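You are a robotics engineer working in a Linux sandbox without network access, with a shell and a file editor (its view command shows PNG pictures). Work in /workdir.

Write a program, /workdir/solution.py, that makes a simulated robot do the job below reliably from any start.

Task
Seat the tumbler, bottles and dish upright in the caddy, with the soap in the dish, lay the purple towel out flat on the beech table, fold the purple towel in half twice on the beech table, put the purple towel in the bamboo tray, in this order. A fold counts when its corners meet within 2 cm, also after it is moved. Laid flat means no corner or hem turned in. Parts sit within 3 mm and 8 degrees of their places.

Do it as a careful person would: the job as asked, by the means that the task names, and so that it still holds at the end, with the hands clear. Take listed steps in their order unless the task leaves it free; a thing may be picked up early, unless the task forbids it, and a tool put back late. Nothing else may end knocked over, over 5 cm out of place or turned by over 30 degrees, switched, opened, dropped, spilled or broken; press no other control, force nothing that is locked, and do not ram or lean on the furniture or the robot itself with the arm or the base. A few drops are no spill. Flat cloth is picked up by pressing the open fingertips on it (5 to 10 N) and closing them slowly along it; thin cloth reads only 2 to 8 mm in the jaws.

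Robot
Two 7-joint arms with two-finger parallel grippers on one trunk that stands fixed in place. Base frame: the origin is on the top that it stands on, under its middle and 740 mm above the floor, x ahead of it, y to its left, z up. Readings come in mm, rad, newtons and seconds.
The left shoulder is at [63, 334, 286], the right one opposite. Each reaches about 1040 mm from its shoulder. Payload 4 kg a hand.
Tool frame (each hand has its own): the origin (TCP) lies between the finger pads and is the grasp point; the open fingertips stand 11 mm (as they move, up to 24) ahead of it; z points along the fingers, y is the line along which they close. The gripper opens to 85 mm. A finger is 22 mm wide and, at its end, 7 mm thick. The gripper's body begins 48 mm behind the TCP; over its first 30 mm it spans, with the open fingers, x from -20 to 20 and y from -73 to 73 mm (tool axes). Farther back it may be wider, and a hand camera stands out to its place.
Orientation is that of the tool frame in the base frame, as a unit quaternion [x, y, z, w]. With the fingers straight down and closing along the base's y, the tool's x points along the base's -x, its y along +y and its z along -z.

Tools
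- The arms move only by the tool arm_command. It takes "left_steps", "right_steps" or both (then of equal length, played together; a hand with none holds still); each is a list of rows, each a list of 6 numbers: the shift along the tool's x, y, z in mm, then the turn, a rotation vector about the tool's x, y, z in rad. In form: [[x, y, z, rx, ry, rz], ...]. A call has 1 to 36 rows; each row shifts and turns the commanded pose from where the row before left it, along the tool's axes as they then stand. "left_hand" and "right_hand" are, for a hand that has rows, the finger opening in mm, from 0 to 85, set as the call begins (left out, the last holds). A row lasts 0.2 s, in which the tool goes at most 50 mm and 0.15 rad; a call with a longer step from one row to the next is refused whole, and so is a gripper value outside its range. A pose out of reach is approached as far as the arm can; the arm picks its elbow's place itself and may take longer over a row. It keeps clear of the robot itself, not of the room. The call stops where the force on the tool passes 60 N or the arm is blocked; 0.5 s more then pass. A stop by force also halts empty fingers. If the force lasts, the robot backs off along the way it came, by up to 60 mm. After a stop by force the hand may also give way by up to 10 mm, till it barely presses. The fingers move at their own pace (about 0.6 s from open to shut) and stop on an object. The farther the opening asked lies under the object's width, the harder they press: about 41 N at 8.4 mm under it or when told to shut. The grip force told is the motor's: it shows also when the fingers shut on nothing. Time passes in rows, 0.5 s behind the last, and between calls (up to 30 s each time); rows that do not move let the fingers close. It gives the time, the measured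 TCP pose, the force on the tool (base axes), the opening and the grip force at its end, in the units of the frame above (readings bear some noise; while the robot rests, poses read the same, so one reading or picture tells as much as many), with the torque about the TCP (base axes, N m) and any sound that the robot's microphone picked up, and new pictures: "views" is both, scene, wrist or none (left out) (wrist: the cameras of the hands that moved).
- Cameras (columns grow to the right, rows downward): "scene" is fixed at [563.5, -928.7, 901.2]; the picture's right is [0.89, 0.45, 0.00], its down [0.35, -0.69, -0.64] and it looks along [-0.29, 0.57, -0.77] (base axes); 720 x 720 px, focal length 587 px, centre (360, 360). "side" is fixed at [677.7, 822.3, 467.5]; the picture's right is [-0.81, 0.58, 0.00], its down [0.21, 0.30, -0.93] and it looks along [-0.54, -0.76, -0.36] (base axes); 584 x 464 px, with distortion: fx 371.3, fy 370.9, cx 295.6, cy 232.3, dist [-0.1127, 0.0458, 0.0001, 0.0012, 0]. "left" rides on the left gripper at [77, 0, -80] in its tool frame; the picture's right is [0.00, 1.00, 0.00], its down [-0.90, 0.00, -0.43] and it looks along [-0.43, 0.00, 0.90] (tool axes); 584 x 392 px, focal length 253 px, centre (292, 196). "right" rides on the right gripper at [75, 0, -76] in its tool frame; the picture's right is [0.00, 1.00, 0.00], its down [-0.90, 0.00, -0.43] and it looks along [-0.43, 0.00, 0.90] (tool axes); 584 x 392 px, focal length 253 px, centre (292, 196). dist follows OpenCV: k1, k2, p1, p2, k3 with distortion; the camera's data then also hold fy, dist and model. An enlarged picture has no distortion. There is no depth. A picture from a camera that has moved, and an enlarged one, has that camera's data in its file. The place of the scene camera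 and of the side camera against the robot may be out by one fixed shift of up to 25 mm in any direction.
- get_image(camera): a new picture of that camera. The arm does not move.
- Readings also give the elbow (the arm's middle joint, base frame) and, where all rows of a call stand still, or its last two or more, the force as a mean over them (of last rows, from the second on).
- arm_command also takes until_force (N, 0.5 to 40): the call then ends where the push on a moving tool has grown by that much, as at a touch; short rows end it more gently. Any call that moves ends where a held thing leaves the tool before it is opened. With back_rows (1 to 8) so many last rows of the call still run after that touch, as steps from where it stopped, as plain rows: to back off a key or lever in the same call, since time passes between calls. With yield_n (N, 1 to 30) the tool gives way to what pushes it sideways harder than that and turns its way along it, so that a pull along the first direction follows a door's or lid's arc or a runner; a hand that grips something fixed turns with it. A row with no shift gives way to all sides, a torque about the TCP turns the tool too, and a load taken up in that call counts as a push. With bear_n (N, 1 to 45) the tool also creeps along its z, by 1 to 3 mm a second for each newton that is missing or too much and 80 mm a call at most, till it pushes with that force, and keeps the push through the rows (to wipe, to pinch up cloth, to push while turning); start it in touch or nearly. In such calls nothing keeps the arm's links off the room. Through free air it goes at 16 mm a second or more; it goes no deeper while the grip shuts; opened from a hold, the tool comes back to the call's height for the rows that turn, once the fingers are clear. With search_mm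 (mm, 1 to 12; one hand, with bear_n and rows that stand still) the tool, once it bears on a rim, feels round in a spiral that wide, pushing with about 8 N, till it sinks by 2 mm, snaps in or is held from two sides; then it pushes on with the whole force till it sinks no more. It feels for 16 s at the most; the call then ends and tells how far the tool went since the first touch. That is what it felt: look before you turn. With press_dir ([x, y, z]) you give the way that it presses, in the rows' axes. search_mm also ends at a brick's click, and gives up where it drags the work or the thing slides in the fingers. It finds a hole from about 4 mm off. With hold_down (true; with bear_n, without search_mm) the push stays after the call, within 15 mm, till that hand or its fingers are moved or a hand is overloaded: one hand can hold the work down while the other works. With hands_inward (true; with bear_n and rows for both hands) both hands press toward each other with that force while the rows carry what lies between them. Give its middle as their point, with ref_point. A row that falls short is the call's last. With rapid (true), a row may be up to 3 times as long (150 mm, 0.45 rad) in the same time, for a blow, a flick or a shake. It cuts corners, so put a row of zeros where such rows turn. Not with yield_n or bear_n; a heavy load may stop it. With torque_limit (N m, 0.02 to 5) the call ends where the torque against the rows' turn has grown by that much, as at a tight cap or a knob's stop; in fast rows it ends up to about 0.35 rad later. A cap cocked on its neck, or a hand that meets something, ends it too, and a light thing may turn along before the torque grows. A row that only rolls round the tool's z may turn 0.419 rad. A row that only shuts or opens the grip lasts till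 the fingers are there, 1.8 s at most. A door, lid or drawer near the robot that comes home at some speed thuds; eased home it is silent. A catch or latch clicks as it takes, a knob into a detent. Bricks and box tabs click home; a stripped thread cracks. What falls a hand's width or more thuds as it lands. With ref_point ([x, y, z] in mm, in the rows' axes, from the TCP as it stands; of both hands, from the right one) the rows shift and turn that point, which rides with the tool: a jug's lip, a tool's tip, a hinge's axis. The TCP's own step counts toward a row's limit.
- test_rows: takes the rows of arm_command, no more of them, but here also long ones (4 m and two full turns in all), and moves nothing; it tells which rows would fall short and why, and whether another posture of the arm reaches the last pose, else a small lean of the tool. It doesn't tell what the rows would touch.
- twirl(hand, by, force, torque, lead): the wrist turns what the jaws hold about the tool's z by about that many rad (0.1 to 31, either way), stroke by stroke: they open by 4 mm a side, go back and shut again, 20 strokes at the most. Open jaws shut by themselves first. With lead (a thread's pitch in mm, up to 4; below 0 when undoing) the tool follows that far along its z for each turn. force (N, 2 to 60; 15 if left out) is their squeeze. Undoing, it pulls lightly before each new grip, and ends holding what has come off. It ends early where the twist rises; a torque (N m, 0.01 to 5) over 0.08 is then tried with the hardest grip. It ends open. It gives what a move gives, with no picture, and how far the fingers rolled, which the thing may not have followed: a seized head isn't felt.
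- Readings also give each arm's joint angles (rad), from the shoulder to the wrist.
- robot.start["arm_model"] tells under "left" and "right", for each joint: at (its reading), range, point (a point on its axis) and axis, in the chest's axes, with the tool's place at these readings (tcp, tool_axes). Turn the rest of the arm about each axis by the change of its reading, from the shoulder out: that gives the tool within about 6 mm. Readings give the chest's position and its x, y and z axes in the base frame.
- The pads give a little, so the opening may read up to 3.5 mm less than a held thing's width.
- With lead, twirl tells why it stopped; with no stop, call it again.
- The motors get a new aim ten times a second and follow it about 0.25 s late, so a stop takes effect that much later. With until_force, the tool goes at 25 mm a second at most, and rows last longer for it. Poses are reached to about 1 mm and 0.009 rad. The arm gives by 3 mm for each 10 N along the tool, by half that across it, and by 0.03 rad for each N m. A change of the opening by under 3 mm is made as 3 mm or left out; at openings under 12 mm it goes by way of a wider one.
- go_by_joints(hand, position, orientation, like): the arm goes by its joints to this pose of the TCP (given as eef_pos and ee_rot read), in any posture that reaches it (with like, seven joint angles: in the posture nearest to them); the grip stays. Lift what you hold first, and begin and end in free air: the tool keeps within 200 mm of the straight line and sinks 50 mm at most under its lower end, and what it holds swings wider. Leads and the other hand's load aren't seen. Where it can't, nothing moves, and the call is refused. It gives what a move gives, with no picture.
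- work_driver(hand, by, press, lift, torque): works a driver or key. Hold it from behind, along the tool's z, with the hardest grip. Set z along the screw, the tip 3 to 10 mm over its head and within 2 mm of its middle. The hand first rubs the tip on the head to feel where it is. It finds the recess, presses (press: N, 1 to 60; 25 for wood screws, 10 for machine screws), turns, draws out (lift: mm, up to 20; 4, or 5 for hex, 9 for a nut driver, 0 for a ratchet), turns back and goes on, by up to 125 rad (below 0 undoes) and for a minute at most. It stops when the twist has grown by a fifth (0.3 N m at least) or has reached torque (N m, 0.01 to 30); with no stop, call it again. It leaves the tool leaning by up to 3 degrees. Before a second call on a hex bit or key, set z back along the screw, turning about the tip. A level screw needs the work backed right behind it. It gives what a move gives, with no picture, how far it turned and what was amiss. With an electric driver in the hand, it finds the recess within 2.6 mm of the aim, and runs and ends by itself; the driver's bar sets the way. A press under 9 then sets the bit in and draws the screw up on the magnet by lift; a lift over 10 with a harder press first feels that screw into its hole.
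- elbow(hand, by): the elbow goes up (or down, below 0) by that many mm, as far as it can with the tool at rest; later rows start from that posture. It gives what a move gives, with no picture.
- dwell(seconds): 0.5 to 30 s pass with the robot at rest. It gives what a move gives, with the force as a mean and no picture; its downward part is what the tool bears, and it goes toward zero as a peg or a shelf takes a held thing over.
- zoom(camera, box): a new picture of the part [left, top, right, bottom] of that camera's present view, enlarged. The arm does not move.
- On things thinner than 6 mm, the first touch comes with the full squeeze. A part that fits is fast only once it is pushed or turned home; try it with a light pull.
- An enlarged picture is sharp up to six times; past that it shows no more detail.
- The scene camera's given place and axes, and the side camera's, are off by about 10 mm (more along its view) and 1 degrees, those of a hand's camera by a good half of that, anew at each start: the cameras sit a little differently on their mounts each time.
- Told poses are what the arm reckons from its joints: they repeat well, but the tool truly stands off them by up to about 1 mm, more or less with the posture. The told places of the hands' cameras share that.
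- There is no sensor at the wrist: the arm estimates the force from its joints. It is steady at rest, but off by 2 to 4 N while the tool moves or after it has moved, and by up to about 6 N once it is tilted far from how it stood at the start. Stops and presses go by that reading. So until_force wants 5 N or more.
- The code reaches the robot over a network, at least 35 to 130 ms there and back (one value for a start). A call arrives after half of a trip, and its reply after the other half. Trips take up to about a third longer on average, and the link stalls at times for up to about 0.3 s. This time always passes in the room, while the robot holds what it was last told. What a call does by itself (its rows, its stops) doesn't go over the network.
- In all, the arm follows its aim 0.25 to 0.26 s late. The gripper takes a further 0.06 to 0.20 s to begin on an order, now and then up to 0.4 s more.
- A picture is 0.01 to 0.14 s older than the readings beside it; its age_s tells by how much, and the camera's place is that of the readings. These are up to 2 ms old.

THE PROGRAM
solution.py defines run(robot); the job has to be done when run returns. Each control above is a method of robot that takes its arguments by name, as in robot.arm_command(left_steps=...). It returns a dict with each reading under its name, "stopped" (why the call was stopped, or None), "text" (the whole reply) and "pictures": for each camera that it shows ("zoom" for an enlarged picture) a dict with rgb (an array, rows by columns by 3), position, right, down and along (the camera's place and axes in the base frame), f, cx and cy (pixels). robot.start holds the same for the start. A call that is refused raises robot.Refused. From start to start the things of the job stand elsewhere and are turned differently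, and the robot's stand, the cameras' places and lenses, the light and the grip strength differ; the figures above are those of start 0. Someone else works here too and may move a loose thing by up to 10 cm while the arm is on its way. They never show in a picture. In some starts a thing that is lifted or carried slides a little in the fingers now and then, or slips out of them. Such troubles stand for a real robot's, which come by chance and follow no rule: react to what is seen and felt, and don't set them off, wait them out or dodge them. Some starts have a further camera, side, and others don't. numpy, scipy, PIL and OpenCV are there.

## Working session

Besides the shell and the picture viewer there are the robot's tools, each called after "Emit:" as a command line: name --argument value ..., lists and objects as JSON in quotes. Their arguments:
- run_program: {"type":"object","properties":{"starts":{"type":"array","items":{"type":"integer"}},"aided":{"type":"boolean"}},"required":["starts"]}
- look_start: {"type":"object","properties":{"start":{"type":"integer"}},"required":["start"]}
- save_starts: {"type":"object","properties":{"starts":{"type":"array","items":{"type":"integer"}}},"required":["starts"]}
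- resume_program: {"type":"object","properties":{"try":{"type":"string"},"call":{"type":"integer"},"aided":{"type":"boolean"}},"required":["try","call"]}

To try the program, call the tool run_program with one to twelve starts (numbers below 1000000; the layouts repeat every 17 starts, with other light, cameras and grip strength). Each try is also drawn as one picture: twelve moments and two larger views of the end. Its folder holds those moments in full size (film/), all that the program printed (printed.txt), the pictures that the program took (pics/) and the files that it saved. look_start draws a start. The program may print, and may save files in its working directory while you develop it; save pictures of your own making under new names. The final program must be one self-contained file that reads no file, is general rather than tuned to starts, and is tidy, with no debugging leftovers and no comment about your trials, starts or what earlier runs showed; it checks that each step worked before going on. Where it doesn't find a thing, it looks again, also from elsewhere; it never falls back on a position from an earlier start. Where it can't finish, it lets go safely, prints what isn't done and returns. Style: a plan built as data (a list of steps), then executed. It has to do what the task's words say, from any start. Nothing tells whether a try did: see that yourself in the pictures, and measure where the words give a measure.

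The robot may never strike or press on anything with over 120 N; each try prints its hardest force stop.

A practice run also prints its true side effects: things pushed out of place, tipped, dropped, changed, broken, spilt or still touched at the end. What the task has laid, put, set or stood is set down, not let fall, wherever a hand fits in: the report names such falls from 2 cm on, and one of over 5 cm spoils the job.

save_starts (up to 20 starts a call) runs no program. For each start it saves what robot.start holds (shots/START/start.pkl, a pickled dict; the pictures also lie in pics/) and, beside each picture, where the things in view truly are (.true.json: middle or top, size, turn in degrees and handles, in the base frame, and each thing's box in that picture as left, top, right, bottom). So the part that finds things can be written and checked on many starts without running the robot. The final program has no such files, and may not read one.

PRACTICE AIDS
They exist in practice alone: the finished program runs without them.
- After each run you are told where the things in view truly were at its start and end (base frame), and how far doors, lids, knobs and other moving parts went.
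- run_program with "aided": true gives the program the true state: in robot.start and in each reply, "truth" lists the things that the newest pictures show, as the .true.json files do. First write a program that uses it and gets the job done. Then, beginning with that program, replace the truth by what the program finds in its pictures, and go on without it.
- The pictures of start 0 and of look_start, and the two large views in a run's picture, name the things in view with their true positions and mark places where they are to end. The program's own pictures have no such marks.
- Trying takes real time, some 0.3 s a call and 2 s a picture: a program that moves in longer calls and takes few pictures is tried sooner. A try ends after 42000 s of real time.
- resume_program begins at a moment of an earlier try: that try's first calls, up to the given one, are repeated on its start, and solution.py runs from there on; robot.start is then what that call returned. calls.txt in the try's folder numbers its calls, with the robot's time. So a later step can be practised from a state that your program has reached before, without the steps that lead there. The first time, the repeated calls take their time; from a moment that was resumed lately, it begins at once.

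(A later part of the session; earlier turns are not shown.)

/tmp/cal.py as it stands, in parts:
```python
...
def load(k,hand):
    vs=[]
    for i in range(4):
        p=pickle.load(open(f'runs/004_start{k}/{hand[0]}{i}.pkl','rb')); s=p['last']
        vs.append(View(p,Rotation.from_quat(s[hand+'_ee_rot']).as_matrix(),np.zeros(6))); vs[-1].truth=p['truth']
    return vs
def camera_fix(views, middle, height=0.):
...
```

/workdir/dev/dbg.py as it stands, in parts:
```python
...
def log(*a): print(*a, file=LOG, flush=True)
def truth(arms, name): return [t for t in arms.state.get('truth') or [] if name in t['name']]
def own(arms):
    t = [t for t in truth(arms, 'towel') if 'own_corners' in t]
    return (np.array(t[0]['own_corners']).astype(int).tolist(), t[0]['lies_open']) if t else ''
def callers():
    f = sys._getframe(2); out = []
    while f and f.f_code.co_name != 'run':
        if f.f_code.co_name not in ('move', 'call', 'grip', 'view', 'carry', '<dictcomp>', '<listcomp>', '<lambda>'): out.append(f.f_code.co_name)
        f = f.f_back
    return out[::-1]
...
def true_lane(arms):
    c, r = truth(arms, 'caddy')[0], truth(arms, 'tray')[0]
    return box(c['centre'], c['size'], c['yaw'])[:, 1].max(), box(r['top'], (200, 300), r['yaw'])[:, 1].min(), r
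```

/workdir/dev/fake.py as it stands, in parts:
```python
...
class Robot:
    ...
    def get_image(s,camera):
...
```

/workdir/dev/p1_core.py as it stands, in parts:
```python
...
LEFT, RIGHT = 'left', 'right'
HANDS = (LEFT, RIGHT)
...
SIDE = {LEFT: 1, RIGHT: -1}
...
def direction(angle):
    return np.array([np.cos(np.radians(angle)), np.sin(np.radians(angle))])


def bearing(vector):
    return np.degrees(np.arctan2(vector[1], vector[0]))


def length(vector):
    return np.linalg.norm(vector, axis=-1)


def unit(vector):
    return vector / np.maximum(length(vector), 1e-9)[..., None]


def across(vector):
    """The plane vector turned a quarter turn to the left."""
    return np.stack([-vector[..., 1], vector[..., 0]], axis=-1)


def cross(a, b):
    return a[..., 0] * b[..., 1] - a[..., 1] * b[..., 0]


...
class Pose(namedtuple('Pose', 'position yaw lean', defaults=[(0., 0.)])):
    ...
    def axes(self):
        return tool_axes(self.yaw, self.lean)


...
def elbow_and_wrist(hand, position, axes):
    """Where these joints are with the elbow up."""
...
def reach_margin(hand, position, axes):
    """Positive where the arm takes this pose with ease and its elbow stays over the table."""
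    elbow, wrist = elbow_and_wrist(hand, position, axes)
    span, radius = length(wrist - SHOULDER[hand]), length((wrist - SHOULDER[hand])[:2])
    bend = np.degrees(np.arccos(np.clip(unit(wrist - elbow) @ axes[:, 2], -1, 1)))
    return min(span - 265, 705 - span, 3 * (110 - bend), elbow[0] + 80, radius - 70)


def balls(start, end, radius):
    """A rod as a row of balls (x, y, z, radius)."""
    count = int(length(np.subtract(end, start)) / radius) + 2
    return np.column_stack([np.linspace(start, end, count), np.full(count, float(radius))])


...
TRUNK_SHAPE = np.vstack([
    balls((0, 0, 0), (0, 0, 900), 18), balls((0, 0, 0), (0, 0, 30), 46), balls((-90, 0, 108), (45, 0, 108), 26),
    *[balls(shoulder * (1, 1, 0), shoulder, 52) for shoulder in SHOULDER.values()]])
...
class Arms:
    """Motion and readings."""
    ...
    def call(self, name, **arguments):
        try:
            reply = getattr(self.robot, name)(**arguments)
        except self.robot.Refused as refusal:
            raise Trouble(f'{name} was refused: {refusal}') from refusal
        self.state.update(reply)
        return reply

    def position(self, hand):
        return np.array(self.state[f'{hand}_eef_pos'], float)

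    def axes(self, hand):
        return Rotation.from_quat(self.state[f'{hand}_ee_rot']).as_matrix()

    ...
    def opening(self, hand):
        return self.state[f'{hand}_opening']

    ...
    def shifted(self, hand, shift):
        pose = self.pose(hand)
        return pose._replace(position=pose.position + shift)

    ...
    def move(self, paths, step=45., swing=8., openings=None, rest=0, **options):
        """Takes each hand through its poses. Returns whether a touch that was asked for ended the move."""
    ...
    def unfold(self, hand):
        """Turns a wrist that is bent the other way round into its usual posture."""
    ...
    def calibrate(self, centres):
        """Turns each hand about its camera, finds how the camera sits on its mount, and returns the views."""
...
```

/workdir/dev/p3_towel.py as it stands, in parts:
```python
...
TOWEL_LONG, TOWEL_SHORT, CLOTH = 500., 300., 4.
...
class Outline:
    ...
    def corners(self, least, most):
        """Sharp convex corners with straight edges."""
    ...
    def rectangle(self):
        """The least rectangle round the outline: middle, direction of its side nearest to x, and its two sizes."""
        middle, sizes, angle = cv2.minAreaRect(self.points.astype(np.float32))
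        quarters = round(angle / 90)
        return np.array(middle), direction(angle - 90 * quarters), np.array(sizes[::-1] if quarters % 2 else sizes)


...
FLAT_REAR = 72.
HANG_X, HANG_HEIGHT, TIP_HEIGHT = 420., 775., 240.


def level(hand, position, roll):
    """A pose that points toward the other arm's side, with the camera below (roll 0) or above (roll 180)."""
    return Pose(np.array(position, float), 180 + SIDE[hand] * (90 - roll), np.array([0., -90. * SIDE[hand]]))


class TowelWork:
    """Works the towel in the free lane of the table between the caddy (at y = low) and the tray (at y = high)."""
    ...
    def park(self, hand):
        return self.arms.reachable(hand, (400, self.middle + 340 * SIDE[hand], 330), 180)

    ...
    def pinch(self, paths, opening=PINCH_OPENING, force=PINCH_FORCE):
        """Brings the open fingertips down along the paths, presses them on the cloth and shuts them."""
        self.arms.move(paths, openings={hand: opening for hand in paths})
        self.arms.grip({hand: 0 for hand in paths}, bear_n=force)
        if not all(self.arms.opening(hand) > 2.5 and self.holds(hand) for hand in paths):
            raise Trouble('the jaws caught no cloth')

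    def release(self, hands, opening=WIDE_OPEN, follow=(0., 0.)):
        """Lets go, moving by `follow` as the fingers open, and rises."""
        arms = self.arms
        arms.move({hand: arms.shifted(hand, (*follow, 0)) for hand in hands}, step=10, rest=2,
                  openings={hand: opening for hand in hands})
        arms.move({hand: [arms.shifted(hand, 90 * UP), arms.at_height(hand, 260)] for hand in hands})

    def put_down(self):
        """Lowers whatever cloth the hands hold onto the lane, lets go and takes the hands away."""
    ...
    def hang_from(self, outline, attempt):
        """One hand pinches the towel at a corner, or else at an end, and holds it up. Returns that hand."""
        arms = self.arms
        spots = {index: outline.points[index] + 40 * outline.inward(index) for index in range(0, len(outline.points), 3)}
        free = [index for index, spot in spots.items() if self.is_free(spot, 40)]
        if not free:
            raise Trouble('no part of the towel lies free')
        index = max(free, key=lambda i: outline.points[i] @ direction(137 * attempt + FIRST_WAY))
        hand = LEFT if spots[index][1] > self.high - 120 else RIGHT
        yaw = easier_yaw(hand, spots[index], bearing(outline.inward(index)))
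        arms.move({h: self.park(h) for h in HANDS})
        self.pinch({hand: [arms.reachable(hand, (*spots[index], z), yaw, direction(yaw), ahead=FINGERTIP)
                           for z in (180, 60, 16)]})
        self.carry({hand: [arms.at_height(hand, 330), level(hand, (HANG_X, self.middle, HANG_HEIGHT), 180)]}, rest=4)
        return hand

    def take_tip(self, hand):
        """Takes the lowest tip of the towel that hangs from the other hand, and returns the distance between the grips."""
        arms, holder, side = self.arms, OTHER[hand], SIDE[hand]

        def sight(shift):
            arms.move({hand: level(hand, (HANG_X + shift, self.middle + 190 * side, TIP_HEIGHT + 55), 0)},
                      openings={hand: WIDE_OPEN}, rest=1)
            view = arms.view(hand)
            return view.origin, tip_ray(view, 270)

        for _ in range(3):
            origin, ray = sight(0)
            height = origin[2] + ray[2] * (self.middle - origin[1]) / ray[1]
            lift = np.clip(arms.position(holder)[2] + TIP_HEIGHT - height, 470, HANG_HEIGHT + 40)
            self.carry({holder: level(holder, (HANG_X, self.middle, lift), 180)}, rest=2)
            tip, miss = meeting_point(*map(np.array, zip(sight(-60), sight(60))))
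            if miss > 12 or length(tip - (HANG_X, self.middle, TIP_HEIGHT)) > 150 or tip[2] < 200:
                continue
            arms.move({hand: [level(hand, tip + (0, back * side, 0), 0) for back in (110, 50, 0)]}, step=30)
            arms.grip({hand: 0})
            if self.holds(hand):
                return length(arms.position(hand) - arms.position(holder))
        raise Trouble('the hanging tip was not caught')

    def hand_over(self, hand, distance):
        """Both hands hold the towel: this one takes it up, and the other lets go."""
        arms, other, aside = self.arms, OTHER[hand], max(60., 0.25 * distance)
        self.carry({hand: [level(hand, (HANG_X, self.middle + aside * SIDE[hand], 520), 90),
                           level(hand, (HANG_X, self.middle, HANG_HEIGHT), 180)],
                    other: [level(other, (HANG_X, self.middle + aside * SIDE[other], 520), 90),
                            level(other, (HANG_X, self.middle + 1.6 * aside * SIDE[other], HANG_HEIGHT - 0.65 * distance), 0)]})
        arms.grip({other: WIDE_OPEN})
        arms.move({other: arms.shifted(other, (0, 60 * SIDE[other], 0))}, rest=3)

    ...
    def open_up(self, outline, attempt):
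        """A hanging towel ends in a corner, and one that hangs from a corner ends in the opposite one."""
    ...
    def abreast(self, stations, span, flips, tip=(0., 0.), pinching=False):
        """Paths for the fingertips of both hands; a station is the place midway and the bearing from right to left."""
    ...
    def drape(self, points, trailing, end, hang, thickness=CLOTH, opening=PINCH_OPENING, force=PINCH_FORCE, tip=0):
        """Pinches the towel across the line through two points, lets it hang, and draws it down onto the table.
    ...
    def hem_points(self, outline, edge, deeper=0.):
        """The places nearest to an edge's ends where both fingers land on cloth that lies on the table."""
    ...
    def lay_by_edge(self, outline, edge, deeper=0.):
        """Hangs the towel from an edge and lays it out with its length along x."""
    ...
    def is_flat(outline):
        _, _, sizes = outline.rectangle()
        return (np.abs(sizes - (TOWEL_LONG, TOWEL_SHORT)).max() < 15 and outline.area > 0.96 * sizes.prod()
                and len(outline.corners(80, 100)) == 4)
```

```bash
cd /workdir && cat dev/dbg.py && echo ------- && cat dev/fake.py && echo ------- && cat dev/x9.py && cat dev/mont.py dev/crop.py
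```

```text
# ======== development overlay
import sys, time, pickle, traceback
np.set_printoptions(precision=1, suppress=True, linewidth=200)
LOG = open('log.txt', 'w'); T0 = time.time(); COUNT = [0]
def log(*a): print(*a, file=LOG, flush=True)
def truth(arms, name): return [t for t in arms.state.get('truth') or [] if name in t['name']]
def own(arms):
    t = [t for t in truth(arms, 'towel') if 'own_corners' in t]
    return (np.array(t[0]['own_corners']).astype(int).tolist(), t[0]['lies_open']) if t else ''
def callers():
    f = sys._getframe(2); out = []
    while f and f.f_code.co_name != 'run':
        if f.f_code.co_name not in ('move', 'call', 'grip', 'view', 'carry', '<dictcomp>', '<listcomp>', '<lambda>'): out.append(f.f_code.co_name)
        f = f.f_back
    return out[::-1]
_call = Arms.call
def call(self, name, **k):
    r = _call(self, name, **k); COUNT[0] += 1; who = callers(); self.tag = f"{COUNT[0]:03d}_" + '_'.join(who[-2:])
    if name in ('get_image', 'zoom'):
        p = list(r['pictures'].values())[0]
        pickle.dump(dict(p, camera=k['camera'], fix=dict(self.camera_fix), truth=r.get('truth'), last={k: v for k, v in self.state.items() if k not in ('pictures', 'arm_model')}), open(self.tag + '.pkl', 'wb'))
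        cv2.imwrite(self.tag + '.png', p['rgb'][:, :, ::-1]); log(self.tag, 'PIC', k['camera'])
    else:
        hs = [h for h in HANDS if h + '_steps' in k or k.get('hand') == h]
        log(self.tag, f"t{r['time']:.0f}", *[f"{h[0].upper()}{self.position(h).round().astype(int).tolist()}w{self.opening(h):.1f}F{length(self.force(h)):.0f}" for h in hs],
            str(own(self)).replace(' ', '') if SHOW_TOWEL[0] else '', ('STOP ' + r['stopped'][:90]) if r.get('stopped') else '', r.get('sound') or '')
    return r
Arms.call = call
SHOW_TOWEL = [True]
def box(c, s, yaw): return np.array(c[:2]) + np.array([[i * s[0] / 2, j * s[1] / 2] for i in (-1, 1) for j in (-1, 1)]) @ turn([0, 0, yaw])[:2, :2].T
def true_lane(arms):
    c, r = truth(arms, 'caddy')[0], truth(arms, 'tray')[0]
    return box(c['centre'], c['size'], c['yaw'])[:, 1].max(), box(r['top'], (200, 300), r['yaw'])[:, 1].min(), r
-------
# kinematic dry run: python dev/fake.py start  (pictures are synthetic: a flat towel) - catches plain bugs
import pickle,sys,json,glob,numpy as np
from scipy.spatial.transform import Rotation as Rot
class Robot:
    class Refused(Exception): pass
    def __init__(s,k):
        s.start=pickle.load(open(f'/workdir/shots/{k}/start.pkl','rb')); s.st={k:v for k,v in s.start.items()}
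        s.start['truth']=json.load(open(glob.glob(f'/workdir/shots/{k}/pics/*scene.true.json')[0]))['things']; s.st['truth']=s.start['truth']
    def arm_command(s,**k):
        for h in('left','right'):
            if h+'_steps' in k:
                rows=np.array(k[h+'_steps']); assert 1<=len(rows)<=36
                assert np.linalg.norm(rows[:,:3],axis=1).max()<=50.01 and np.linalg.norm(rows[:,3:],axis=1).max()<=0.15
                p=np.array(s.st[h+'_eef_pos']); R=Rot.from_quat(s.st[h+'_ee_rot'])
                for r in rows: p=p+R.apply(r[:3]); R=R*Rot.from_rotvec(r[3:])
                s.st[h+'_eef_pos']=p.tolist(); s.st[h+'_ee_rot']=R.as_quat().tolist()
                x=R.as_matrix()[:,0]; b=(60,330 if h=='left' else -330)
                tw=(np.degrees(np.arctan2(-x[1],-x[0])-np.arctan2(p[1]-b[1],p[0]-b[0]))-180+180)%360-180
                if abs(tw)>150: print('twist',h,round(tw),p.round())
                j=list(s.st[h+'_joint angles']); j[6]=np.radians(tw)*(1 if h=='right' else -1); s.st[h+'_joint angles']=j
                if h+'_hand' in k: s.st[h+'_opening']=max(k[h+'_hand'],5)
        s.st['time']+=1; return dict(s.st,stopped=None,text='')
    def get_image(s,camera):
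        p=dict(s.start['pictures'][camera])
        if camera in('left','right'):
            R0=Rot.from_quat(s.start[camera+'_ee_rot']); R=Rot.from_quat(s.st[camera+'_ee_rot'])*R0.inv()
            p['position']=R.apply(np.array(p['position'])-s.start[camera+'_eef_pos'])+s.st[camera+'_eef_pos']
            for a in('right','down','along'): p[a]=R.apply(p[a])
            v,u=np.mgrid[:392,:584]+.5; d=p['along']+((u-p['cx'])/p['f'])[...,None]*p['right']+((v-p['cy'])/p['f'])[...,None]*p['down']
            q=p['position']+d*(-p['position'][2]/np.minimum(d[...,2],-.01))[...,None]
            m=(abs(q[...,0]-310)<s.size[0]/2)&(abs(q[...,1]+70)<s.size[1]/2)
            p['rgb']=np.where(m[...,None],np.uint8([120,70,160]),np.uint8([200,180,140]))
        return dict(s.st,pictures={camera:p},stopped=None)
    size=(500,300)
-------
def flatten(w):
    arms = w.arms
    for attempt in range(2):
        try:
            o = w.survey()
            if w.is_flat(o): return o
            if not w.take_rear_edge(o):
                w.take_rim(TOWARD + 137 * attempt); w.take_corner()
                for again in (True, False):
                    try:
                        w.take_opposite_corner(); edge = w.take_next_corner(); break
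                    except Trouble as t:
                        log('TROUBLE', t); print('trouble', str(t)[:60])
                        if not (again and w.holds(RIGHT)) or w.holds(LEFT): raise
                log('EDGE', edge); print('edge', edge)
                if edge == TOWEL_LONG:
                    w.lay_sideways()
                    if not w.take_rear_edge(w.survey((380, w.flat_y))): raise Trouble('no rear edge')
            w.lay_flat()
            o = w.survey(); log('RECT', o.rectangle(), o.area, len(o.corners(80, 100)), own(arms))
            if w.is_flat(o): return o
        except Trouble as t:
            log('TROUBLE', t); print('trouble', str(t)[:60]); arms.view('scene'); w.put_down()
_ss = Outline.seam_strength
def ss(self, *a):
    v = _ss(self, *a); log('SEAM', a, round(float(v), 4)); return v
Outline.seam_strength = ss
_carry = TowelWork.carry
def carry(self, paths, **k):
    _carry(self, paths, **k)
    if len(paths) == 2 and self.arms.position(LEFT)[2] > 400: self.arms.view('scene')
TowelWork.carry = carry
def gaps(arms):
    c = np.array(own(arms)[0], float); return {f'{i}{j}': int(length(c[i, :2] - c[j, :2])) for i in range(4) for j in range(i)}
def pair(centre, side, half, z, yaw, lean=np.zeros(2)):
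    return {h: reachable(h, (*(np.array(centre) + s * half * side), z), yaw, lean=lean) for h, s in ((LEFT, 1), (RIGHT, -1))}
def route(*ps): return {h: [p[h] for p in ps] for h in HANDS}
def run(robot):
    arms = Arms(robot); low, high, tray = true_lane(arms); w = TowelWork(arms, low, high)
    k = {273: 0, 384: 2, 319: 3, 351: 4, 277: 5}.get(int(truth(arms, 'caddy')[0]['centre'][0]), 1)
    if k == 0 and truth(arms, 'caddy')[0]['centre'][1] < -380: k = 1
    global TOWARD; TOWARD = [180, 200, 220, 180, 200, 220][k]
    o = flatten(w)
    if o is None: print('not flat'); return
    print('flat at', arms.state['time'])
    try:
        c = np.array(own(arms)[0], float)[:, :2]; m = c.mean(0); _, u, sz = o.rectangle(); v = across(u); log('MID', m, o.rectangle())
        W = [60, 60, 60, 60, 75, 75][k]; half = 128; Y = np.array([0, 1.]); X = np.array([1., 0]); y = w.flat_y
        arms.move(pair(m, v, half, 250, 90))
        w.pinch({LEFT: (m + half * v, bearing(v)), RIGHT: (m - half * v, bearing(v))}, opening=W)
        w.check_hold(*HANDS); H = 250 - W / 2 + 24; t = np.array([[0, 0, -30, -30, 0, -30][k], 0.])
        w.carry(route(pair(m, v, half, 150, bearing(v)), pair((250, y), Y, half, H + 25, 90), pair((170, y), Y, half, H + 20, 90)), step=30); arms.view('scene')
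        w.carry(route(pair((300, y), Y, half, H - 20, 90), pair((470, y), Y, half, 65, 90, t), pair((520, y), Y, half, 42, 90, t)), step=30); arms.view('scene')
        w.release(HANDS, 66, (20, 0))
        o = w.survey((420, y), 8); log('FOLD1', o.rectangle(), own(arms), gaps(arms)); print('fold1', gaps(arms))
        m, u, sz = o.rectangle(); v = across(u); half = sz[0] / 2 - 24; x = m[0]
        W, F = [(60, 8), (75, 12), (60, 14), (75, 8), (60, 8), (70, 10)][k]
        arms.move(pair(m, -u, half, 250, 180))
        if k < 4: w.pinch({LEFT: (m - half * u, bearing(-u)), RIGHT: (m + half * u, bearing(-u))}, opening=W, thickness=10, force=F)
        else:
            arms.move({LEFT: reachable(LEFT, (*(m - half * u), 250), 90), RIGHT: reachable(RIGHT, (*(m + half * u), 250), 270)})
            w.pinch({LEFT: (m - (half + 4) * u, bearing(v)), RIGHT: (m + (half + 4) * u, bearing(-v))}, opening=W, thickness=10, force=F)
        def P(y, z, t=0):
            p = pair((x, y), -X, half, z, 180, np.array([0., t]))
            return p if k < 4 else {LEFT: p[LEFT]._replace(yaw=90), RIGHT: p[RIGHT]._replace(yaw=270)}
        H = 150 - (W / 2 if k < 4 else 11) + 24; t = t[0] * (k < 4)
        w.carry(route(P(m[1], 110), P(low + 120, H + 25), P(low + 70, H + 20)), step=25); arms.view('scene')
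        w.carry(route(P(low + 170, H - 20), P(high - 150, 65, t), P(high - 110, 50, t)), step=25); arms.view('scene')
        w.release(HANDS, 66, (0, 10))
        o = w.survey((x, high - 160), 14); log('FOLD2', o.rectangle(), own(arms), gaps(arms)); print('fold2', gaps(arms))
        arms.move({RIGHT: reachable(RIGHT, (x, high - 160, 140), 270)}); arms.view(RIGHT)
        m, u, sz = o.rectangle(); v = across(u); half = 85
        W, inset, tip = [(70, 22, 15), (70, 22, 30), (60, 15, 15), (60, 40, 0), (80, 25, 15), (50, 12, 30)][k]
        c = m + (sz[1] / 2 - inset) * v; lean = -tip * v; z = finger_reach(W) * np.cos(np.radians(tip)) + max(W / 2 * np.sin(np.radians(tip)) + 6, 20)
        c = c + finger_reach(W) * np.sin(np.radians(tip)) * v
        arms.move(pair(c, -u, half, 250, 180))
        arms.move(route(*[pair(c, -u, half, zz, bearing(-u), lean) for zz in (100, z)]), openings={h: W for h in HANDS})
        arms.grip({h: 0 for h in HANDS}, bear_n=8); arms.view('scene'); w.check_hold(*HANDS)
        tc = np.array(tray['top'][:2]); tv = direction(tray['yaw']); tu = -across(tv)
        Q = lambda d, z, t=0: pair(tc + d * tv, -tu, half, z, bearing(-tu), -t * tv)
        w.carry(route(pair(c - 30 * v, -u, half, 120, bearing(-u)), Q(-170, 185), Q(-100, 180)), step=25); arms.view('scene')
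        w.carry(route(Q(-20, 140), Q(30, 85, tip), Q(55, 58, tip)), step=25); arms.view('scene')
        w.release(HANDS, 45)
        o = w.survey(tc, 20); log('TRAY', o.rectangle(), tc, own(arms), gaps(arms)); print('tray', gaps(arms))
    except Trouble as t:
        log('TROUBLE', t); print('trouble', str(t)[:60]); arms.view('scene')
import sys, cv2, numpy as np
# mont.py out cols scale files...
out, cols, sc = sys.argv[1], int(sys.argv[2]), float(sys.argv[3])
ims=[]
for f in sys.argv[4:]:
    im=cv2.imread(f)
    im=cv2.resize(im,None,fx=sc,fy=sc,interpolation=cv2.INTER_AREA if sc<1 else cv2.INTER_CUBIC)
    cv2.putText(im,'/'.join(f.split('/')[-2:])[4:-4],(3,14),0,0.5,(0,255,255),1)
    ims.append(im)
h=max(i.shape[0] for i in ims); w=max(i.shape[1] for i in ims)
rows=(len(ims)+cols-1)//cols
W=np.zeros((rows*h,cols*w,3),np.uint8)
for k,i in enumerate(ims): W[k//cols*h:k//cols*h+i.shape[0],k%cols*w:k%cols*w+i.shape[1]]=i
cv2.imwrite(out,W)
import sys, cv2, numpy as np
# crop.py out cols size files... : crops round the purple part, contrast stretched
out, cols, S = sys.argv[1], int(sys.argv[2]), int(sys.argv[3])
ims=[]
for f in sys.argv[4:]:
    im=cv2.imread(f); l=np.log(cv2.GaussianBlur(im,(0,0),0.8).astype(np.float32)+8)
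    m=((l[...,0]+l[...,2]-2*l[...,1]>0.35)&(l[...,0]>l[...,2])).astype(np.uint8)
    m=cv2.morphologyEx(m,cv2.MORPH_OPEN,np.ones((5,5),np.uint8))
    ys,xs=np.nonzero(m)
    if len(ys)<10: ys,xs=np.array([0,im.shape[0]-1]),np.array([0,im.shape[1]-1])
    cx,cy=(xs.min()+xs.max())/2,(ys.min()+ys.max())/2; r=max(np.ptp(xs),np.ptp(ys))/2*1.12+8
    k=S/(2*r); M=np.array([[k,0,S/2-k*cx],[0,k,S/2-k*cy]])
    c=cv2.warpAffine(im,M,(S,S),flags=cv2.INTER_CUBIC)
    g=np.percentile(im[m>0].max(1),99.5) if m.any() else 255
    c=np.clip(c*(235./g),0,255).astype(np.uint8)
    cv2.putText(c,'/'.join(f.split('/')[-2:])[:-4],(3,14),0,0.5,(0,255,255),1); ims.append(c)
rows=(len(ims)+cols-1)//cols
W=np.zeros((rows*S,cols*S,3),np.uint8)
for k,i in enumerate(ims): W[k//cols*S:k//cols*S+S,k%cols*S:k%cols*S+S]=i
cv2.imwrite(out,W)
```

View /workdir/start0/pics/000_scene.png

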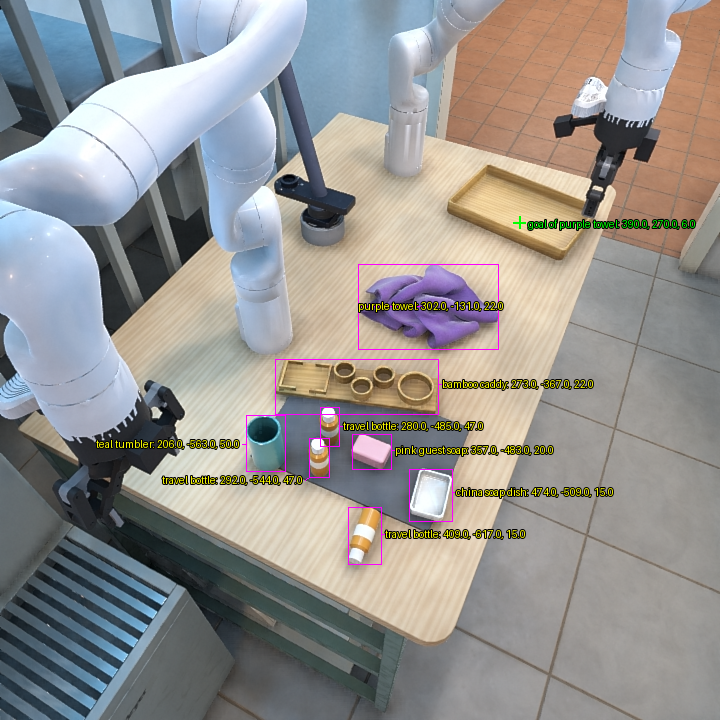

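```bash
cd /workdir && cat > dev/x10.py <<'EOF'

FIRST_WAY, SLACK = 0, 8
def scene(arms): arms.call('get_image', camera='scene')
def flatten(w):
    arms = w.arms; last = None; opens = 0; lays = 0
    for attempt in range(6):
        try:
            o = w.survey()
            log('RECT', o.rectangle(), int(o.area), [(c.point.round().tolist(), round(c.angle)) for c in o.corners(60, 120)], own(arms))
            if w.is_flat(o): return o
            edges = [e for e in o.edges() if w.hem_points(o, e) is not None] if o.area > 80000 else []
            log('EDGES', [(e.start.round().tolist(), e.end.round().tolist(), e.whole, round(length(e.end - e.start))) for e in edges])
            if lays >= 3 or opens >= 2 and not edges: return None
            if edges:
                def merit(e):
                    long = length(e.end - e.start) > TOWEL_SHORT + 25
                    way = direction(90) if long else direction(0)
                    return 2 * e.whole - 3 * (last is not None and long == last) + 0.5 * across(unit(e.end - e.start)) @ way
                e = max(edges, key=merit); last = length(e.end - e.start) > TOWEL_SHORT + 25; lays += 1
                print('lay', round(length(e.end - e.start)), e.whole)
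                w.lay_by_edge(o, e)
            else:
                opens += 1; last = None; print('open')
                w.open_up(o, opens - 1)
        except Trouble as t:
            log('TROUBLE', t); print('trouble', str(t)[:60]); scene(arms); w.put_down()
_carry = TowelWork.carry
def carry(self, paths, **k):
    _carry(self, paths, **k)
    if max(self.arms.position(h)[2] for h in paths) > 230 and 'take_tip' not in callers(): scene(self.arms)
TowelWork.carry = carry
_tt = TowelWork.take_tip
def take_tip(self, hand):
    d = _tt(self, hand); log('TIP', d); print('tip', round(d), round(self.arms.opening(hand), 1)); scene(self.arms); return d
TowelWork.take_tip = take_tip
_mp = meeting_point
def meeting_point(o, r):
    p = _mp(o, r); log('MEET', p); return p
def gaps(arms):
    c = np.array(own(arms)[0], float); return {f'{i}{j}': int(length(c[i, :2] - c[j, :2])) for i in range(4) for j in range(i)}
def folds(w, o, tray, k):
    arms = w.arms
    m, u, sz = o.rectangle(); v = across(u); half = sz[1] / 2 - 16
    w.drape([m - half * v, m + half * v], direction(0), np.array([320, w.flat_y]), 220, tip=[0, 0, 25, 25, 0, 25][k])
    o = w.survey(8, (400, w.flat_y)); log('FOLD1', o.rectangle(), own(arms), gaps(arms)); print('fold1', gaps(arms))
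    m, u, sz = o.rectangle(); v = across(u); half = sz[0] / 2 - 20
    W, F = [(60, 8), (75, 12), (60, 14), (75, 8), (60, 8), (70, 10)][k]
    w.drape([m - half * u, m + half * u], direction(270), np.array([m[0], w.high - 130]), 150 - W / 2, 9, W, F, tip=[0, 0, 25, 25, 0, 25][k])
    o = w.survey(14, (m[0], w.high - 170)); log('FOLD2', o.rectangle(), own(arms), gaps(arms)); print('fold2', gaps(arms))
    m, u, sz = o.rectangle(); v = across(u)
    W, inset, tip = [(70, 22, 15), (70, 22, 30), (60, 15, 15), (60, 40, 0), (80, 25, 15), (50, 12, 30)][k]
    c = m + (sz[1] / 2 - inset) * v; tc = np.array(tray['top'][:2]); tv = direction(tray['yaw']); tv = tv * np.sign(tv[1]); ta = bearing(tv) - 90
    flips = {LEFT: 180, RIGHT: 180}; a = bearing(u)
    arms.move({h: w.park(h) for h in HANDS})
    w.pinch(w.abreast([(c, z, a) for z in (200, 60, 20)], 170, flips, -tip * v, True), W)
    w.carry(w.abreast([(c - 30 * v, 100, a), (tc - 170 * tv, 170, ta), (tc - 100 * tv, 165, ta)], 170, flips), step=25); scene(arms)
    w.carry(w.abreast([(tc - 20 * tv, 120, ta), (tc + 30 * tv, 65, ta), (tc + 55 * tv, 36, ta)], 170, flips, -tip * tv), step=25); scene(arms)
    w.release(HANDS, 45)
    o = w.survey(20, tc); log('TRAY', o.rectangle(), tc, own(arms), gaps(arms)); print('tray', gaps(arms))
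def run(robot):
    global FIRST_WAY
    arms = Arms(robot); low, high, tray = true_lane(arms); w = TowelWork(arms, low, high)
    cd = truth(arms, 'caddy')[0]
    k = {273: 0, 384: 2, 319: 3, 351: 4, 277: 5}.get(int(cd['centre'][0]), 1)
    if k == 0 and cd['centre'][1] < -380: k = 1
    FIRST_WAY = [0, 180][k % 2]
    try:
        ax = direction(cd['yaw'] + (90 if cd['size'][1] > cd['size'][0] else 0))
        arms.obstacles = np.vstack([TRUNK_SHAPE, balls((*(cd['centre'][:2] - 110 * ax), 20), (*(cd['centre'][:2] + 110 * ax), 20), 45)])
        for h in HANDS: arms.unfold(h)
        arms.calibrate({RIGHT: np.array([350, -480, 380.]), LEFT: np.array([380, 60, 380.])}); log('FIX', {h: f.round(2).tolist() for h, f in arms.camera_fix.items()})
        o = flatten(w)
        if o is None: print('not flat'); return
        print('flat at', arms.state['time'])
        folds(w, o, tray, k)
    except Exception as t:
        log('TROUBLE', traceback.format_exc()); print('failed', str(t)[:80]); scene(arms)
EOF
python - <<'EOF'
import re
s=open('/workdir/dev/fake.py').read()
s=s.replace("                if h+'_hand' in k:","                import solution as S; s.st[h+'_elbow']=S.elbow_and_wrist(h,p,R.as_matrix())[0].tolist(); m=S.reach_margin(h,p,R.as_matrix())\n                if m<-5: print('reach',h,round(m),p.round())\n                if h+'_hand' in k:")
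s=s.replace("    def get_image(s,camera):","    def elbow(s,hand,by): print('elbow',hand,by); return dict(s.st,stopped=None)\n    def go_by_joints(s,hand,position,orientation,like): s.st[hand+'_eef_pos']=position; s.st[hand+'_ee_rot']=orientation; s.st[hand+'_joint angles']=like; return dict(s.st,stopped=None)\n    def get_image(s,camera):")
s=s.replace("            p['rgb']=np.where","""            if abs(Rot.from_quat(s.st[camera+'_ee_rot']).as_matrix()[2,2])<.3:
                o=np.array(s.st[('left' if camera=='right' else 'right')+'_eef_pos']); t=(o[1]-p['position'][1])/d[...,1]; q=p['position']+d*t[...,None]
                m=(t>0)&(abs(q[...,0]-o[0])<np.minimum(q[...,2]-(o[2]-540),80))&(q[...,2]<o[2])
            p['rgb']=np.where""")
s=s.replace("m=(abs(q[...,0]-310)<s.size[0]/2)&(abs(q[...,1]+70)<s.size[1]/2)","m=(abs(q[...,0]-s.mid[0])<s.size[0]/2)&(abs(q[...,1]-s.mid[1])<s.size[1]/2)")
s=s.replace("    size=(500,300)","    size=(500,300); mid=(310,-70)")
open('/workdir/dev/fake.py','w').write(s)
EOF
cat dev/p1_core.py dev/p3_towel.py dev/dbg.py dev/x10.py > solution.py
mkdir -p /tmp/dry && cd /tmp/dry && rm -f * && cat > t1.py <<'EOF'
import sys; sys.path[:0]=['/workdir','/workdir/dev']
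import fake, solution as S, numpy as np, traceback
for k in range(17):
    r=fake.Robot(k); arms=S.Arms(r); low,high,tray=S.true_lane(arms); w=S.TowelWork(arms,low,high)
    cd=S.truth(arms,'caddy')[0]; ax = S.direction(cd['yaw'] + (90 if cd['size'][1] > cd['size'][0] else 0))
    arms.obstacles = np.vstack([S.TRUNK_SHAPE, S.balls((*(cd['centre'][:2] - 110 * ax), 20), (*(cd['centre'][:2] + 110 * ax), 20), 45)])
    S.align=lambda v,m:np.zeros(6); S.scene=lambda a:None
    print('== start',k,round(low),round(high))
    def T(name,f):
        try: f()
        except S.Trouble as t: print('  TROUBLE',name,t,[ (x.name,x.lineno) for x in traceback.extract_tb(t.__traceback__)][2:-1])
    for h in S.HANDS: arms.unfold(h)
    T('cal',lambda:arms.calibrate({S.RIGHT: np.array([350, -480, 380.]), S.LEFT: np.array([380, 60, 380.])}))
    r.size=(300,200); r.mid=(302,(low+high)/2)
    S.FIRST_WAY=[0,180][k%2]
    T('open',lambda:w.open_up(w.survey(),0))
    r.size=(490,300); r.mid=(320,w.flat_y)
    o=w.survey()
    for e in o.edges()[::2]:
        T('lay %s'%(np.round((e.start+e.end)/2)),lambda:w.lay_by_edge(o,e))
    sv=w.survey; seq=iter([((250,300),(415,w.flat_y)),((250,150),(415,high-175)),((250,150),tray['top'][:2])])
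    def survey(*a): r.size,r.mid=next(seq); return sv(*a)
    w.survey=survey; S.gaps=lambda a:''
    T('folds',lambda:S.folds(w,o,tray,k%6))
EOF
timeout 550 python t1.py 2>&1 | grep -v "^fold\|^tray\|^tip" | cut -c1-220 | head -120
```

```text
== start 0 -287 145
twist left 165 [420. 119. 295.]
twist left 162 [360. 119. 295.]
twist left 154 [480. 119. 295.]
twist left 175 [420. -70. 240.]
twist left 175 [420. -70. 240.]
reach right -16 [ 420. -276.  441.]
reach right -16 [ 420. -276.  441.]
reach right -33 [ 420. -336.  441.]
twist right -166 [ 480. -261.  295.]
twist right -171 [420. -72. 240.]
twist right -171 [420. -72. 240.]
reach right -10 [ 118. -185.   37.]
reach right -24 [  98. -163.   37.]
reach right -10 [ 118. -185.   37.]
reach right -24 [  97. -163.   37.]
  TROUBLE folds the hands would touch [('folds', 880)]
== start 1 -328 150
twist left -153 [360. 101. 295.]
twist left -161 [480. 101. 295.]
twist left -151 [420. -89. 240.]
twist left -151 [420. -89. 240.]
reach right -14 [ 420. -224.  513.]
reach right -22 [ 420. -295.  441.]
reach right -22 [ 420. -295.  441.]
reach right -38 [ 420. -355.  441.]
twist right -167 [ 420. -279.  295.]
twist right -170 [ 360. -279.  295.]
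twist right -167 [ 480. -279.  295.]
twist right -155 [420. -90. 240.]
twist right -155 [420. -90. 240.]
reach right -9 [ 118. -184.   37.]
reach right -24 [  98. -163.   37.]
reach right -9 [ 118. -184.   37.]
reach right -24 [  97. -163.   37.]
  TROUBLE folds the hands would touch [('folds', 880)]
== start 2 -329 151
twist left -155 [480. 101. 295.]
twist left -157 [420. -88. 240.]
twist left -157 [420. -88. 240.]
reach right -14 [ 420. -224.  513.]
reach right -21 [ 420. -294.  441.]
reach right -21 [ 420. -294.  441.]
reach right -38 [ 420. -354.  441.]
reach right -10 [ 118. -185.   37.]
reach right -24 [  98. -163.   37.]
reach right -7 [ 118. -182.   37.]
reach right -24 [  98. -163.   37.]
reach right -18 [ 285. -189.   37.]
  TROUBLE folds the hands would touch [('folds', 880)]
== start 3 -284 151
twist left 161 [480. 124. 295.]
twist left -177 [420. -66. 240.]
twist left -177 [420. -66. 240.]
reach right -7 [ 420. -201.  513.]
reach right -15 [ 420. -272.  441.]
reach right -15 [ 420. -272.  441.]
reach right -32 [ 420. -332.  441.]
reach right -10 [ 118. -185.   37.]
reach right -24 [  98. -163.   37.]
reach right -9 [ 118. -184.   37.]
reach right -24 [  97. -163.   37.]
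reach right -18 [ 285. -189.   37.]
  TROUBLE folds the way is not clear [('folds', 882), ('survey', 22), ('survey', 559), ('move', 248)]
== start 4 -423 60
reach right -10 [ 420. -182.  775.]
reach right -11 [ 420. -182.  754.]
twist left -174 [480.   8. 295.]
reach right -48 [ 420. -387.  441.]
reach right -48 [ 420. -387.  441.]
reach right -65 [ 420. -447.  441.]
reach right -10 [ 420. -372.  295.]
reach right -15 [ 480. -372.  295.]
twist right 175 [ 420. -182.  240.]
twist right 175 [ 420. -182.  240.]
  TROUBLE lay [  77. -109.] the hands cannot take this hold [('lay_by_edge', 783)]
reach left -13 [ 546. -217.   36.]
reach right -25 [ 100. -210.   37.]
  TROUBLE lay [ 563. -110.] the way is not clear [('lay_by_edge', 783), ('drape', 753), ('release', 599), ('move', 248)]
  TROUBLE lay [320.  39.] the hands cannot take this hold [('lay_by_edge', 783)]
reach right -12 [ 290. -241.   35.]
  TROUBLE folds the way is not clear [('folds', 881), ('release', 601), ('move', 248)]
== start 5 -339 163
reach right -21 [ 420. -294.  441.]
reach right -21 [ 420. -294.  441.]
reach right -38 [ 420. -354.  441.]
twist right -169 [420. -90. 240.]
twist right -169 [420. -90. 240.]
reach right -10 [ 118. -185.   37.]
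reach right -24 [  97. -163.   37.]
reach right -10 [ 118. -185.   37.]
reach right -24 [  97. -163.   37.]
reach right -18 [ 285. -189.   37.]
  TROUBLE folds the hands would touch [('folds', 880)]
== start 6 -349 151
twist left -155 [480.  91. 295.]
twist left 158 [420. -99. 240.]
twist left 158 [420. -99. 240.]
reach right -24 [ 420. -305.  441.]
reach right -24 [ 420. -305.  441.]
reach right -41 [ 420. -365.  441.]
twist right -176 [ 360. -289.  295.]
reach right -10 [ 118. -185.   37.]
reach right -24 [  98. -163.   37.]
reach right -10 [ 118. -184.   37.]
reach right -24 [  97. -163.   37.]
  TROUBLE folds the hands would touch [('folds', 880)]
== start 7 -374 156
reach right -27 [ 420. -314.  441.]
reach right -27 [ 420. -314.  441.]
reach right -44 [ 420. -374.  441.]
twist right -156 [ 360. -299.  295.]
twist right -157 [ 420. -109.  240.]
twist right -157 [ 420. -109.  240.]
reach right -11 [ 118. -186.   37.]
reach right -24 [  98. -163.   37.]
reach right -11 [ 118. -186.   37.]
reach right -24 [  98. -163.   37.]
  TROUBLE folds the hands would touch [('folds', 880)]
== start 8 -425 97
```

```bash
cd /workdir && python - <<'EOF'
import pickle,numpy as np
np.set_printoptions(precision=2,suppress=True,linewidth=200)
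s=pickle.load(open('shots/0/start.pkl','rb'))
m=s['arm_model']; print(m.keys()); 
for h in ('left','right'):
    a=m[h]; print({k:v for k,v in a.items() if k!='joints'})
    for j in a.get('joints',[]): print(j)
print([k for k in s])
EOF
```

```text
dict_keys(['left', 'right'])
{'at': [0.58294, 0.77597, -0.19024, 0.7271, 0.13369, 1.64602, 2.43351], 'range': [[-3.05433, 3.05433], [-2.19911, 2.19911], [-3.05433, 3.05433], [0.03491, 2.53073], [-3.05433, 3.05433], [-2.04204, 2.04204], [-3.05433, 3.05433]], 'point': [[60.0, 330.0, -128.3], [63.0, 334.5, 0.0], [189.5, 258.7, 150.2], [308.4, 172.8, 301.2], [461.9, 32.7, 317.9], [541.9, -36.2, 325.9], [541.9, -36.4, 158.4]], 'axis': [[0.0, 0.0, -1.0], [0.5505, 0.8348, 0.0], [0.5848, -0.3856, 0.7137], [0.6533, 0.7455, -0.1325], [0.7566, -0.6495, 0.076], [0.6514, 0.7588, 0.0003], [0.0009, -0.0003, -1.0]], 'slides': [False, False, False, False, False, False, False], 'tcp': [542.1, -36.5, 16.4], 'tool_axes': [[-1.0, 0.0013, -0.0009], [0.0013, 1.0, -0.0003], [0.0009, -0.0003, -1.0]]}
{'at': [-0.7374, 0.46862, 0.79831, 1.36258, -0.33196, 1.44635, -1.61949], 'range': [[-3.05433, 3.05433], [-2.19911, 2.19911], [-3.05433, 3.05433], [0.03491, 2.53073], [-3.05433, 3.05433], [-2.04204, 2.04204], [-3.05433, 3.05433]], 'point': [[60.0, -330.0, -128.3], [56.4, -334.0, 0.0], [122.4, -402.6, 187.7], [198.8, -465.9, 373.4], [215.0, -671.9, 345.5], [220.4, -776.9, 332.3], [220.5, -776.9, 164.9]], 'axis': [[0.0, 0.0, 1.0], [0.6723, 0.7402, 0.0], [-0.3344, 0.3037, -0.8922], [0.9422, 0.087, -0.3235], [-0.049, 0.9911, 0.124], [0.9988, 0.0494, -0.0001], [0.0001, 0.0002, 1.0]], 'slides': [False, False, False, False, False, False, False], 'tcp': [220.5, -777.0, 22.8], 'tool_axes': [[-1.0, -0.0008, 0.0001], [-0.0008, 1.0, -0.0002], [-0.0001, -0.0002, -1.0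]]}
['stopped', 'text', 'time', 'left_eef_pos', 'left_ee_rot', 'left_contact_force', 'left_torque', 'left_opening', 'left_grip_force', 'left_joint angles', 'left_elbow', 'right_eef_pos', 'right_ee_rot', 'right_contact_force', 'right_torque', 'right_opening', 'right_grip_force', 'right_joint angles', 'right_elbow', 'chest position', 'chest axes', 'pictures', 'arm_model']
```

```bash
cd /workdir && python - <<'EOF'
s=open('/workdir/dev/fake.py').read()
i=s.index("    def arm_command"); j=s.index("    def elbow")
new='''    def fk(s,h,q):
        a=s.start['arm_model'][h]; R=np.eye(3); t=np.zeros(3); P=[];A=[]
        for k in range(7):
            p=R@a['point'][k]+t; ax=R@a['axis'][k]; ax/=np.linalg.norm(ax); P.append(p); A.append(ax)
            Q=Rot.from_rotvec(ax*(q[k]-a['at'][k])).as_matrix(); R=Q@R; t=Q@(t-p)+p
        c=np.array(s.start['chest position'])
        return R@a['tcp']+t+c, R@np.array(a['tool_axes']).T, np.array(P)+c, np.array(A)
    def ik(s,h,q,p,R,n=5):
        lo,hi=np.array(s.start['arm_model'][h]['range']).T
        for it in range(n):
            x,M,P,A=s.fk(h,q); e=np.r_[(p-x)/300,Rot.from_matrix(R@M.T).as_rotvec()]
            J=np.vstack([np.cross(A,x-P).T/300,A.T]); Ji=J.T@np.linalg.inv(J@J.T+1e-4*np.eye(6))
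            g=np.zeros(7); g[2]=-0.05*q[2]; g+=0.3*(np.maximum(lo+.15-q,0)-np.maximum(q-hi+.15,0))
            q=np.clip(q+np.clip(Ji@e+(np.eye(7)-Ji@J)@g,-.3,.3),lo,hi)
        x,M,P,A=s.fk(h,q); return q,np.linalg.norm(p-x)+300*np.linalg.norm(Rot.from_matrix(R@M.T).as_rotvec()),P[3]
    def arm_command(s,**k):
        for h in('left','right'):
            if h+'_steps' in k:
                rows=np.array(k[h+'_steps']); assert 1<=len(rows)<=36
                assert np.linalg.norm(rows[:,:3],axis=1).max()<=50.01 and np.linalg.norm(rows[:,3:],axis=1).max()<=0.15
                p=np.array(s.st[h+'_eef_pos']); R=Rot.from_quat(s.st[h+'_ee_rot']); q=np.array(s.st[h+'_joint angles']); worst=(0,); back=(0,)
                for r in rows:
                    p=p+R.apply(r[:3]); R=R*Rot.from_rotvec(r[3:]); q,e,el=s.ik(h,q,p,R.as_matrix(),3)
                    worst=max(worst,(round(e),p.round().tolist(),np.degrees(q).round().astype(int).tolist())); back=min(back,(round(el[0]),p.round().tolist()))
                who=[f.name for f in traceback.extract_stack()[:-1] if f.name not in('call','move','carry','T','<lambda>','<module>')][-2:]
                if worst[0]>12: print('  LIMIT',h,worst,who)
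                if back[0]<-120: print('  ELBOW',h,back,who)
                s.st[h+'_eef_pos']=p.tolist(); s.st[h+'_ee_rot']=R.as_quat().tolist(); s.st[h+'_joint angles']=q.tolist(); s.st[h+'_elbow']=el.tolist()
                if h+'_hand' in k: s.st[h+'_opening']=max(k[h+'_hand'],5)
        s.st['time']+=1; return dict(s.st,stopped=None,text='')
'''
s=s[:i]+new+s[j:]
s=s.replace("import pickle,sys","import traceback,pickle,sys")
s=s.replace("s.st[hand+'_joint angles']=like;","s.st[hand+'_joint angles']=s.ik(hand,np.array(like),np.array(position),Rot.from_quat(orientation).as_matrix(),40)[0].tolist();")
s=s.replace("print('elbow',hand,by); ","")
open('/workdir/dev/fake.py','w').write(s)
s=open('/workdir/dev/p3_towel.py').read()
s=s.replace("HANG_X, HANG_HEIGHT, TIP_HEIGHT = 420., 775., 240.","HANG_X, HANG_Y, HANG_HEIGHT, TIP_HEIGHT = 440., -50., 775., 240.")
s=s.replace("(HANG_X, self.middle","(HANG_X, HANG_Y").replace("HANG_X + shift, self.middle","HANG_X + shift, HANG_Y").replace("(self.middle - origin[1])","(HANG_Y - origin[1])")
s=s.replace('''def level(hand, position, roll):''','''def level(hand, position, roll, tilt=90.):''').replace("np.array([0., -90. * SIDE[hand]])","np.array([0., -tilt * SIDE[hand]])")
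s=s.replace("HANG_HEIGHT - 0.65 * distance), 0)]})","HANG_HEIGHT - 0.65 * distance), 0, 70)]})")
s=s.replace("arms.move({other: arms.shifted(other, (0, 60 * SIDE[other], 0))}, rest=3)","arms.move({other: arms.shifted(other, -50 * arms.axes(other)[:, 2])}, rest=3)")
open('/workdir/dev/p3_towel.py','w').write(s)
EOF
sed -i 's/170, flips/190, flips/g' dev/x10.py
cat dev/p1_core.py dev/p3_towel.py dev/dbg.py dev/x10.py > solution.py
cd /tmp/dry && sed -i 's/for k in range(17)/for k in map(int,sys.argv[1:])/' t1.py && (timeout 550 python t1.py 0 1 2 > a.txt 2>&1 & timeout 550 python t1.py 3 4 5 > b.txt 2>&1; wait); cat a.txt b.txt | grep -v "^fold\|^tray\|^tip" | cut -c1-220 | head -70
```

```text
== start 0 -287 145
  TROUBLE folds the way is not clear [('folds', 882), ('survey', 22), ('survey', 559), ('move', 248)]
== start 1 -328 150
  TROUBLE folds the hands would touch [('folds', 880)]
== start 2 -329 151
  TROUBLE folds the way is not clear [('folds', 882), ('survey', 22), ('survey', 559), ('move', 248)]
== start 3 -284 151
  TROUBLE folds the way is not clear [('folds', 882), ('survey', 22), ('survey', 559), ('move', 248)]
== start 4 -423 60
  TROUBLE lay [  77. -109.] the hands cannot take this hold [('lay_by_edge', 783)]
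  LIMIT right (82, [490.0, -242.0, 502.0], [155, -41, 70, 52, 57, 117, 42]) ['lay_by_edge', 'drape']
  LIMIT right (83, [615.0, -241.0, 437.0], [169, -54, 69, 36, 84, 117, 56]) ['lay_by_edge', 'drape']
  TROUBLE lay [ 563. -110.] the way is not clear [('lay_by_edge', 783), ('drape', 753), ('release', 599), ('move', 248)]
  TROUBLE lay [320.  39.] the hands cannot take this hold [('lay_by_edge', 783)]
  LIMIT right (45, [286.0, -390.0, 195.0], [131, -80, 49, 126, 44, 117, -52]) ['folds', 'drape']
  LIMIT right (20, [600.0, -241.0, 283.0], [160, -70, 67, 65, 80, 117, 38]) ['folds', 'drape']
  LIMIT right (70, [313.0, -70.0, 40.0], [175, -98, 71, 124, 86, 110, -124]) ['folds', 'drape']
  LIMIT right (111, [313.0, -40.0, 40.0], [175, -96, 73, 120, 87, 108, -124]) ['drape', 'release']
  LIMIT right (112, [313.0, -40.0, 85.0], [175, -90, 70, 118, 80, 108, -125]) ['drape', 'release']
  LIMIT right (67, [322.0, -46.0, 269.0], [175, -65, 63, 101, 58, 109, -105]) ['survey', 'survey']
  LIMIT right (158, [320.0, -60.0, 45.0], [175, -84, 87, 112, 76, 103, -121]) ['folds', 'pinch']
  LIMIT right (160, [320.0, -60.0, 45.0], [175, -86, 85, 112, 77, 106, -122]) ['pinch', 'grip']
  LIMIT right (236, [309.0, 62.0, 188.0], [175, -68, 78, 99, 66, 97, -115]) ['folds']
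  LIMIT right (608, [303.0, 223.0, 61.0], [175, -85, 86, 84, 77, 107, -124]) ['folds']
  LIMIT right (609, [303.0, 223.0, 61.0], [175, -85, 86, 84, 77, 107, -124]) ['folds', 'release']
  TROUBLE folds the way is not clear [('folds', 881), ('release', 601), ('move', 248)]
== start 5 -339 163
  TROUBLE folds the hands would touch [('folds', 880)]
```

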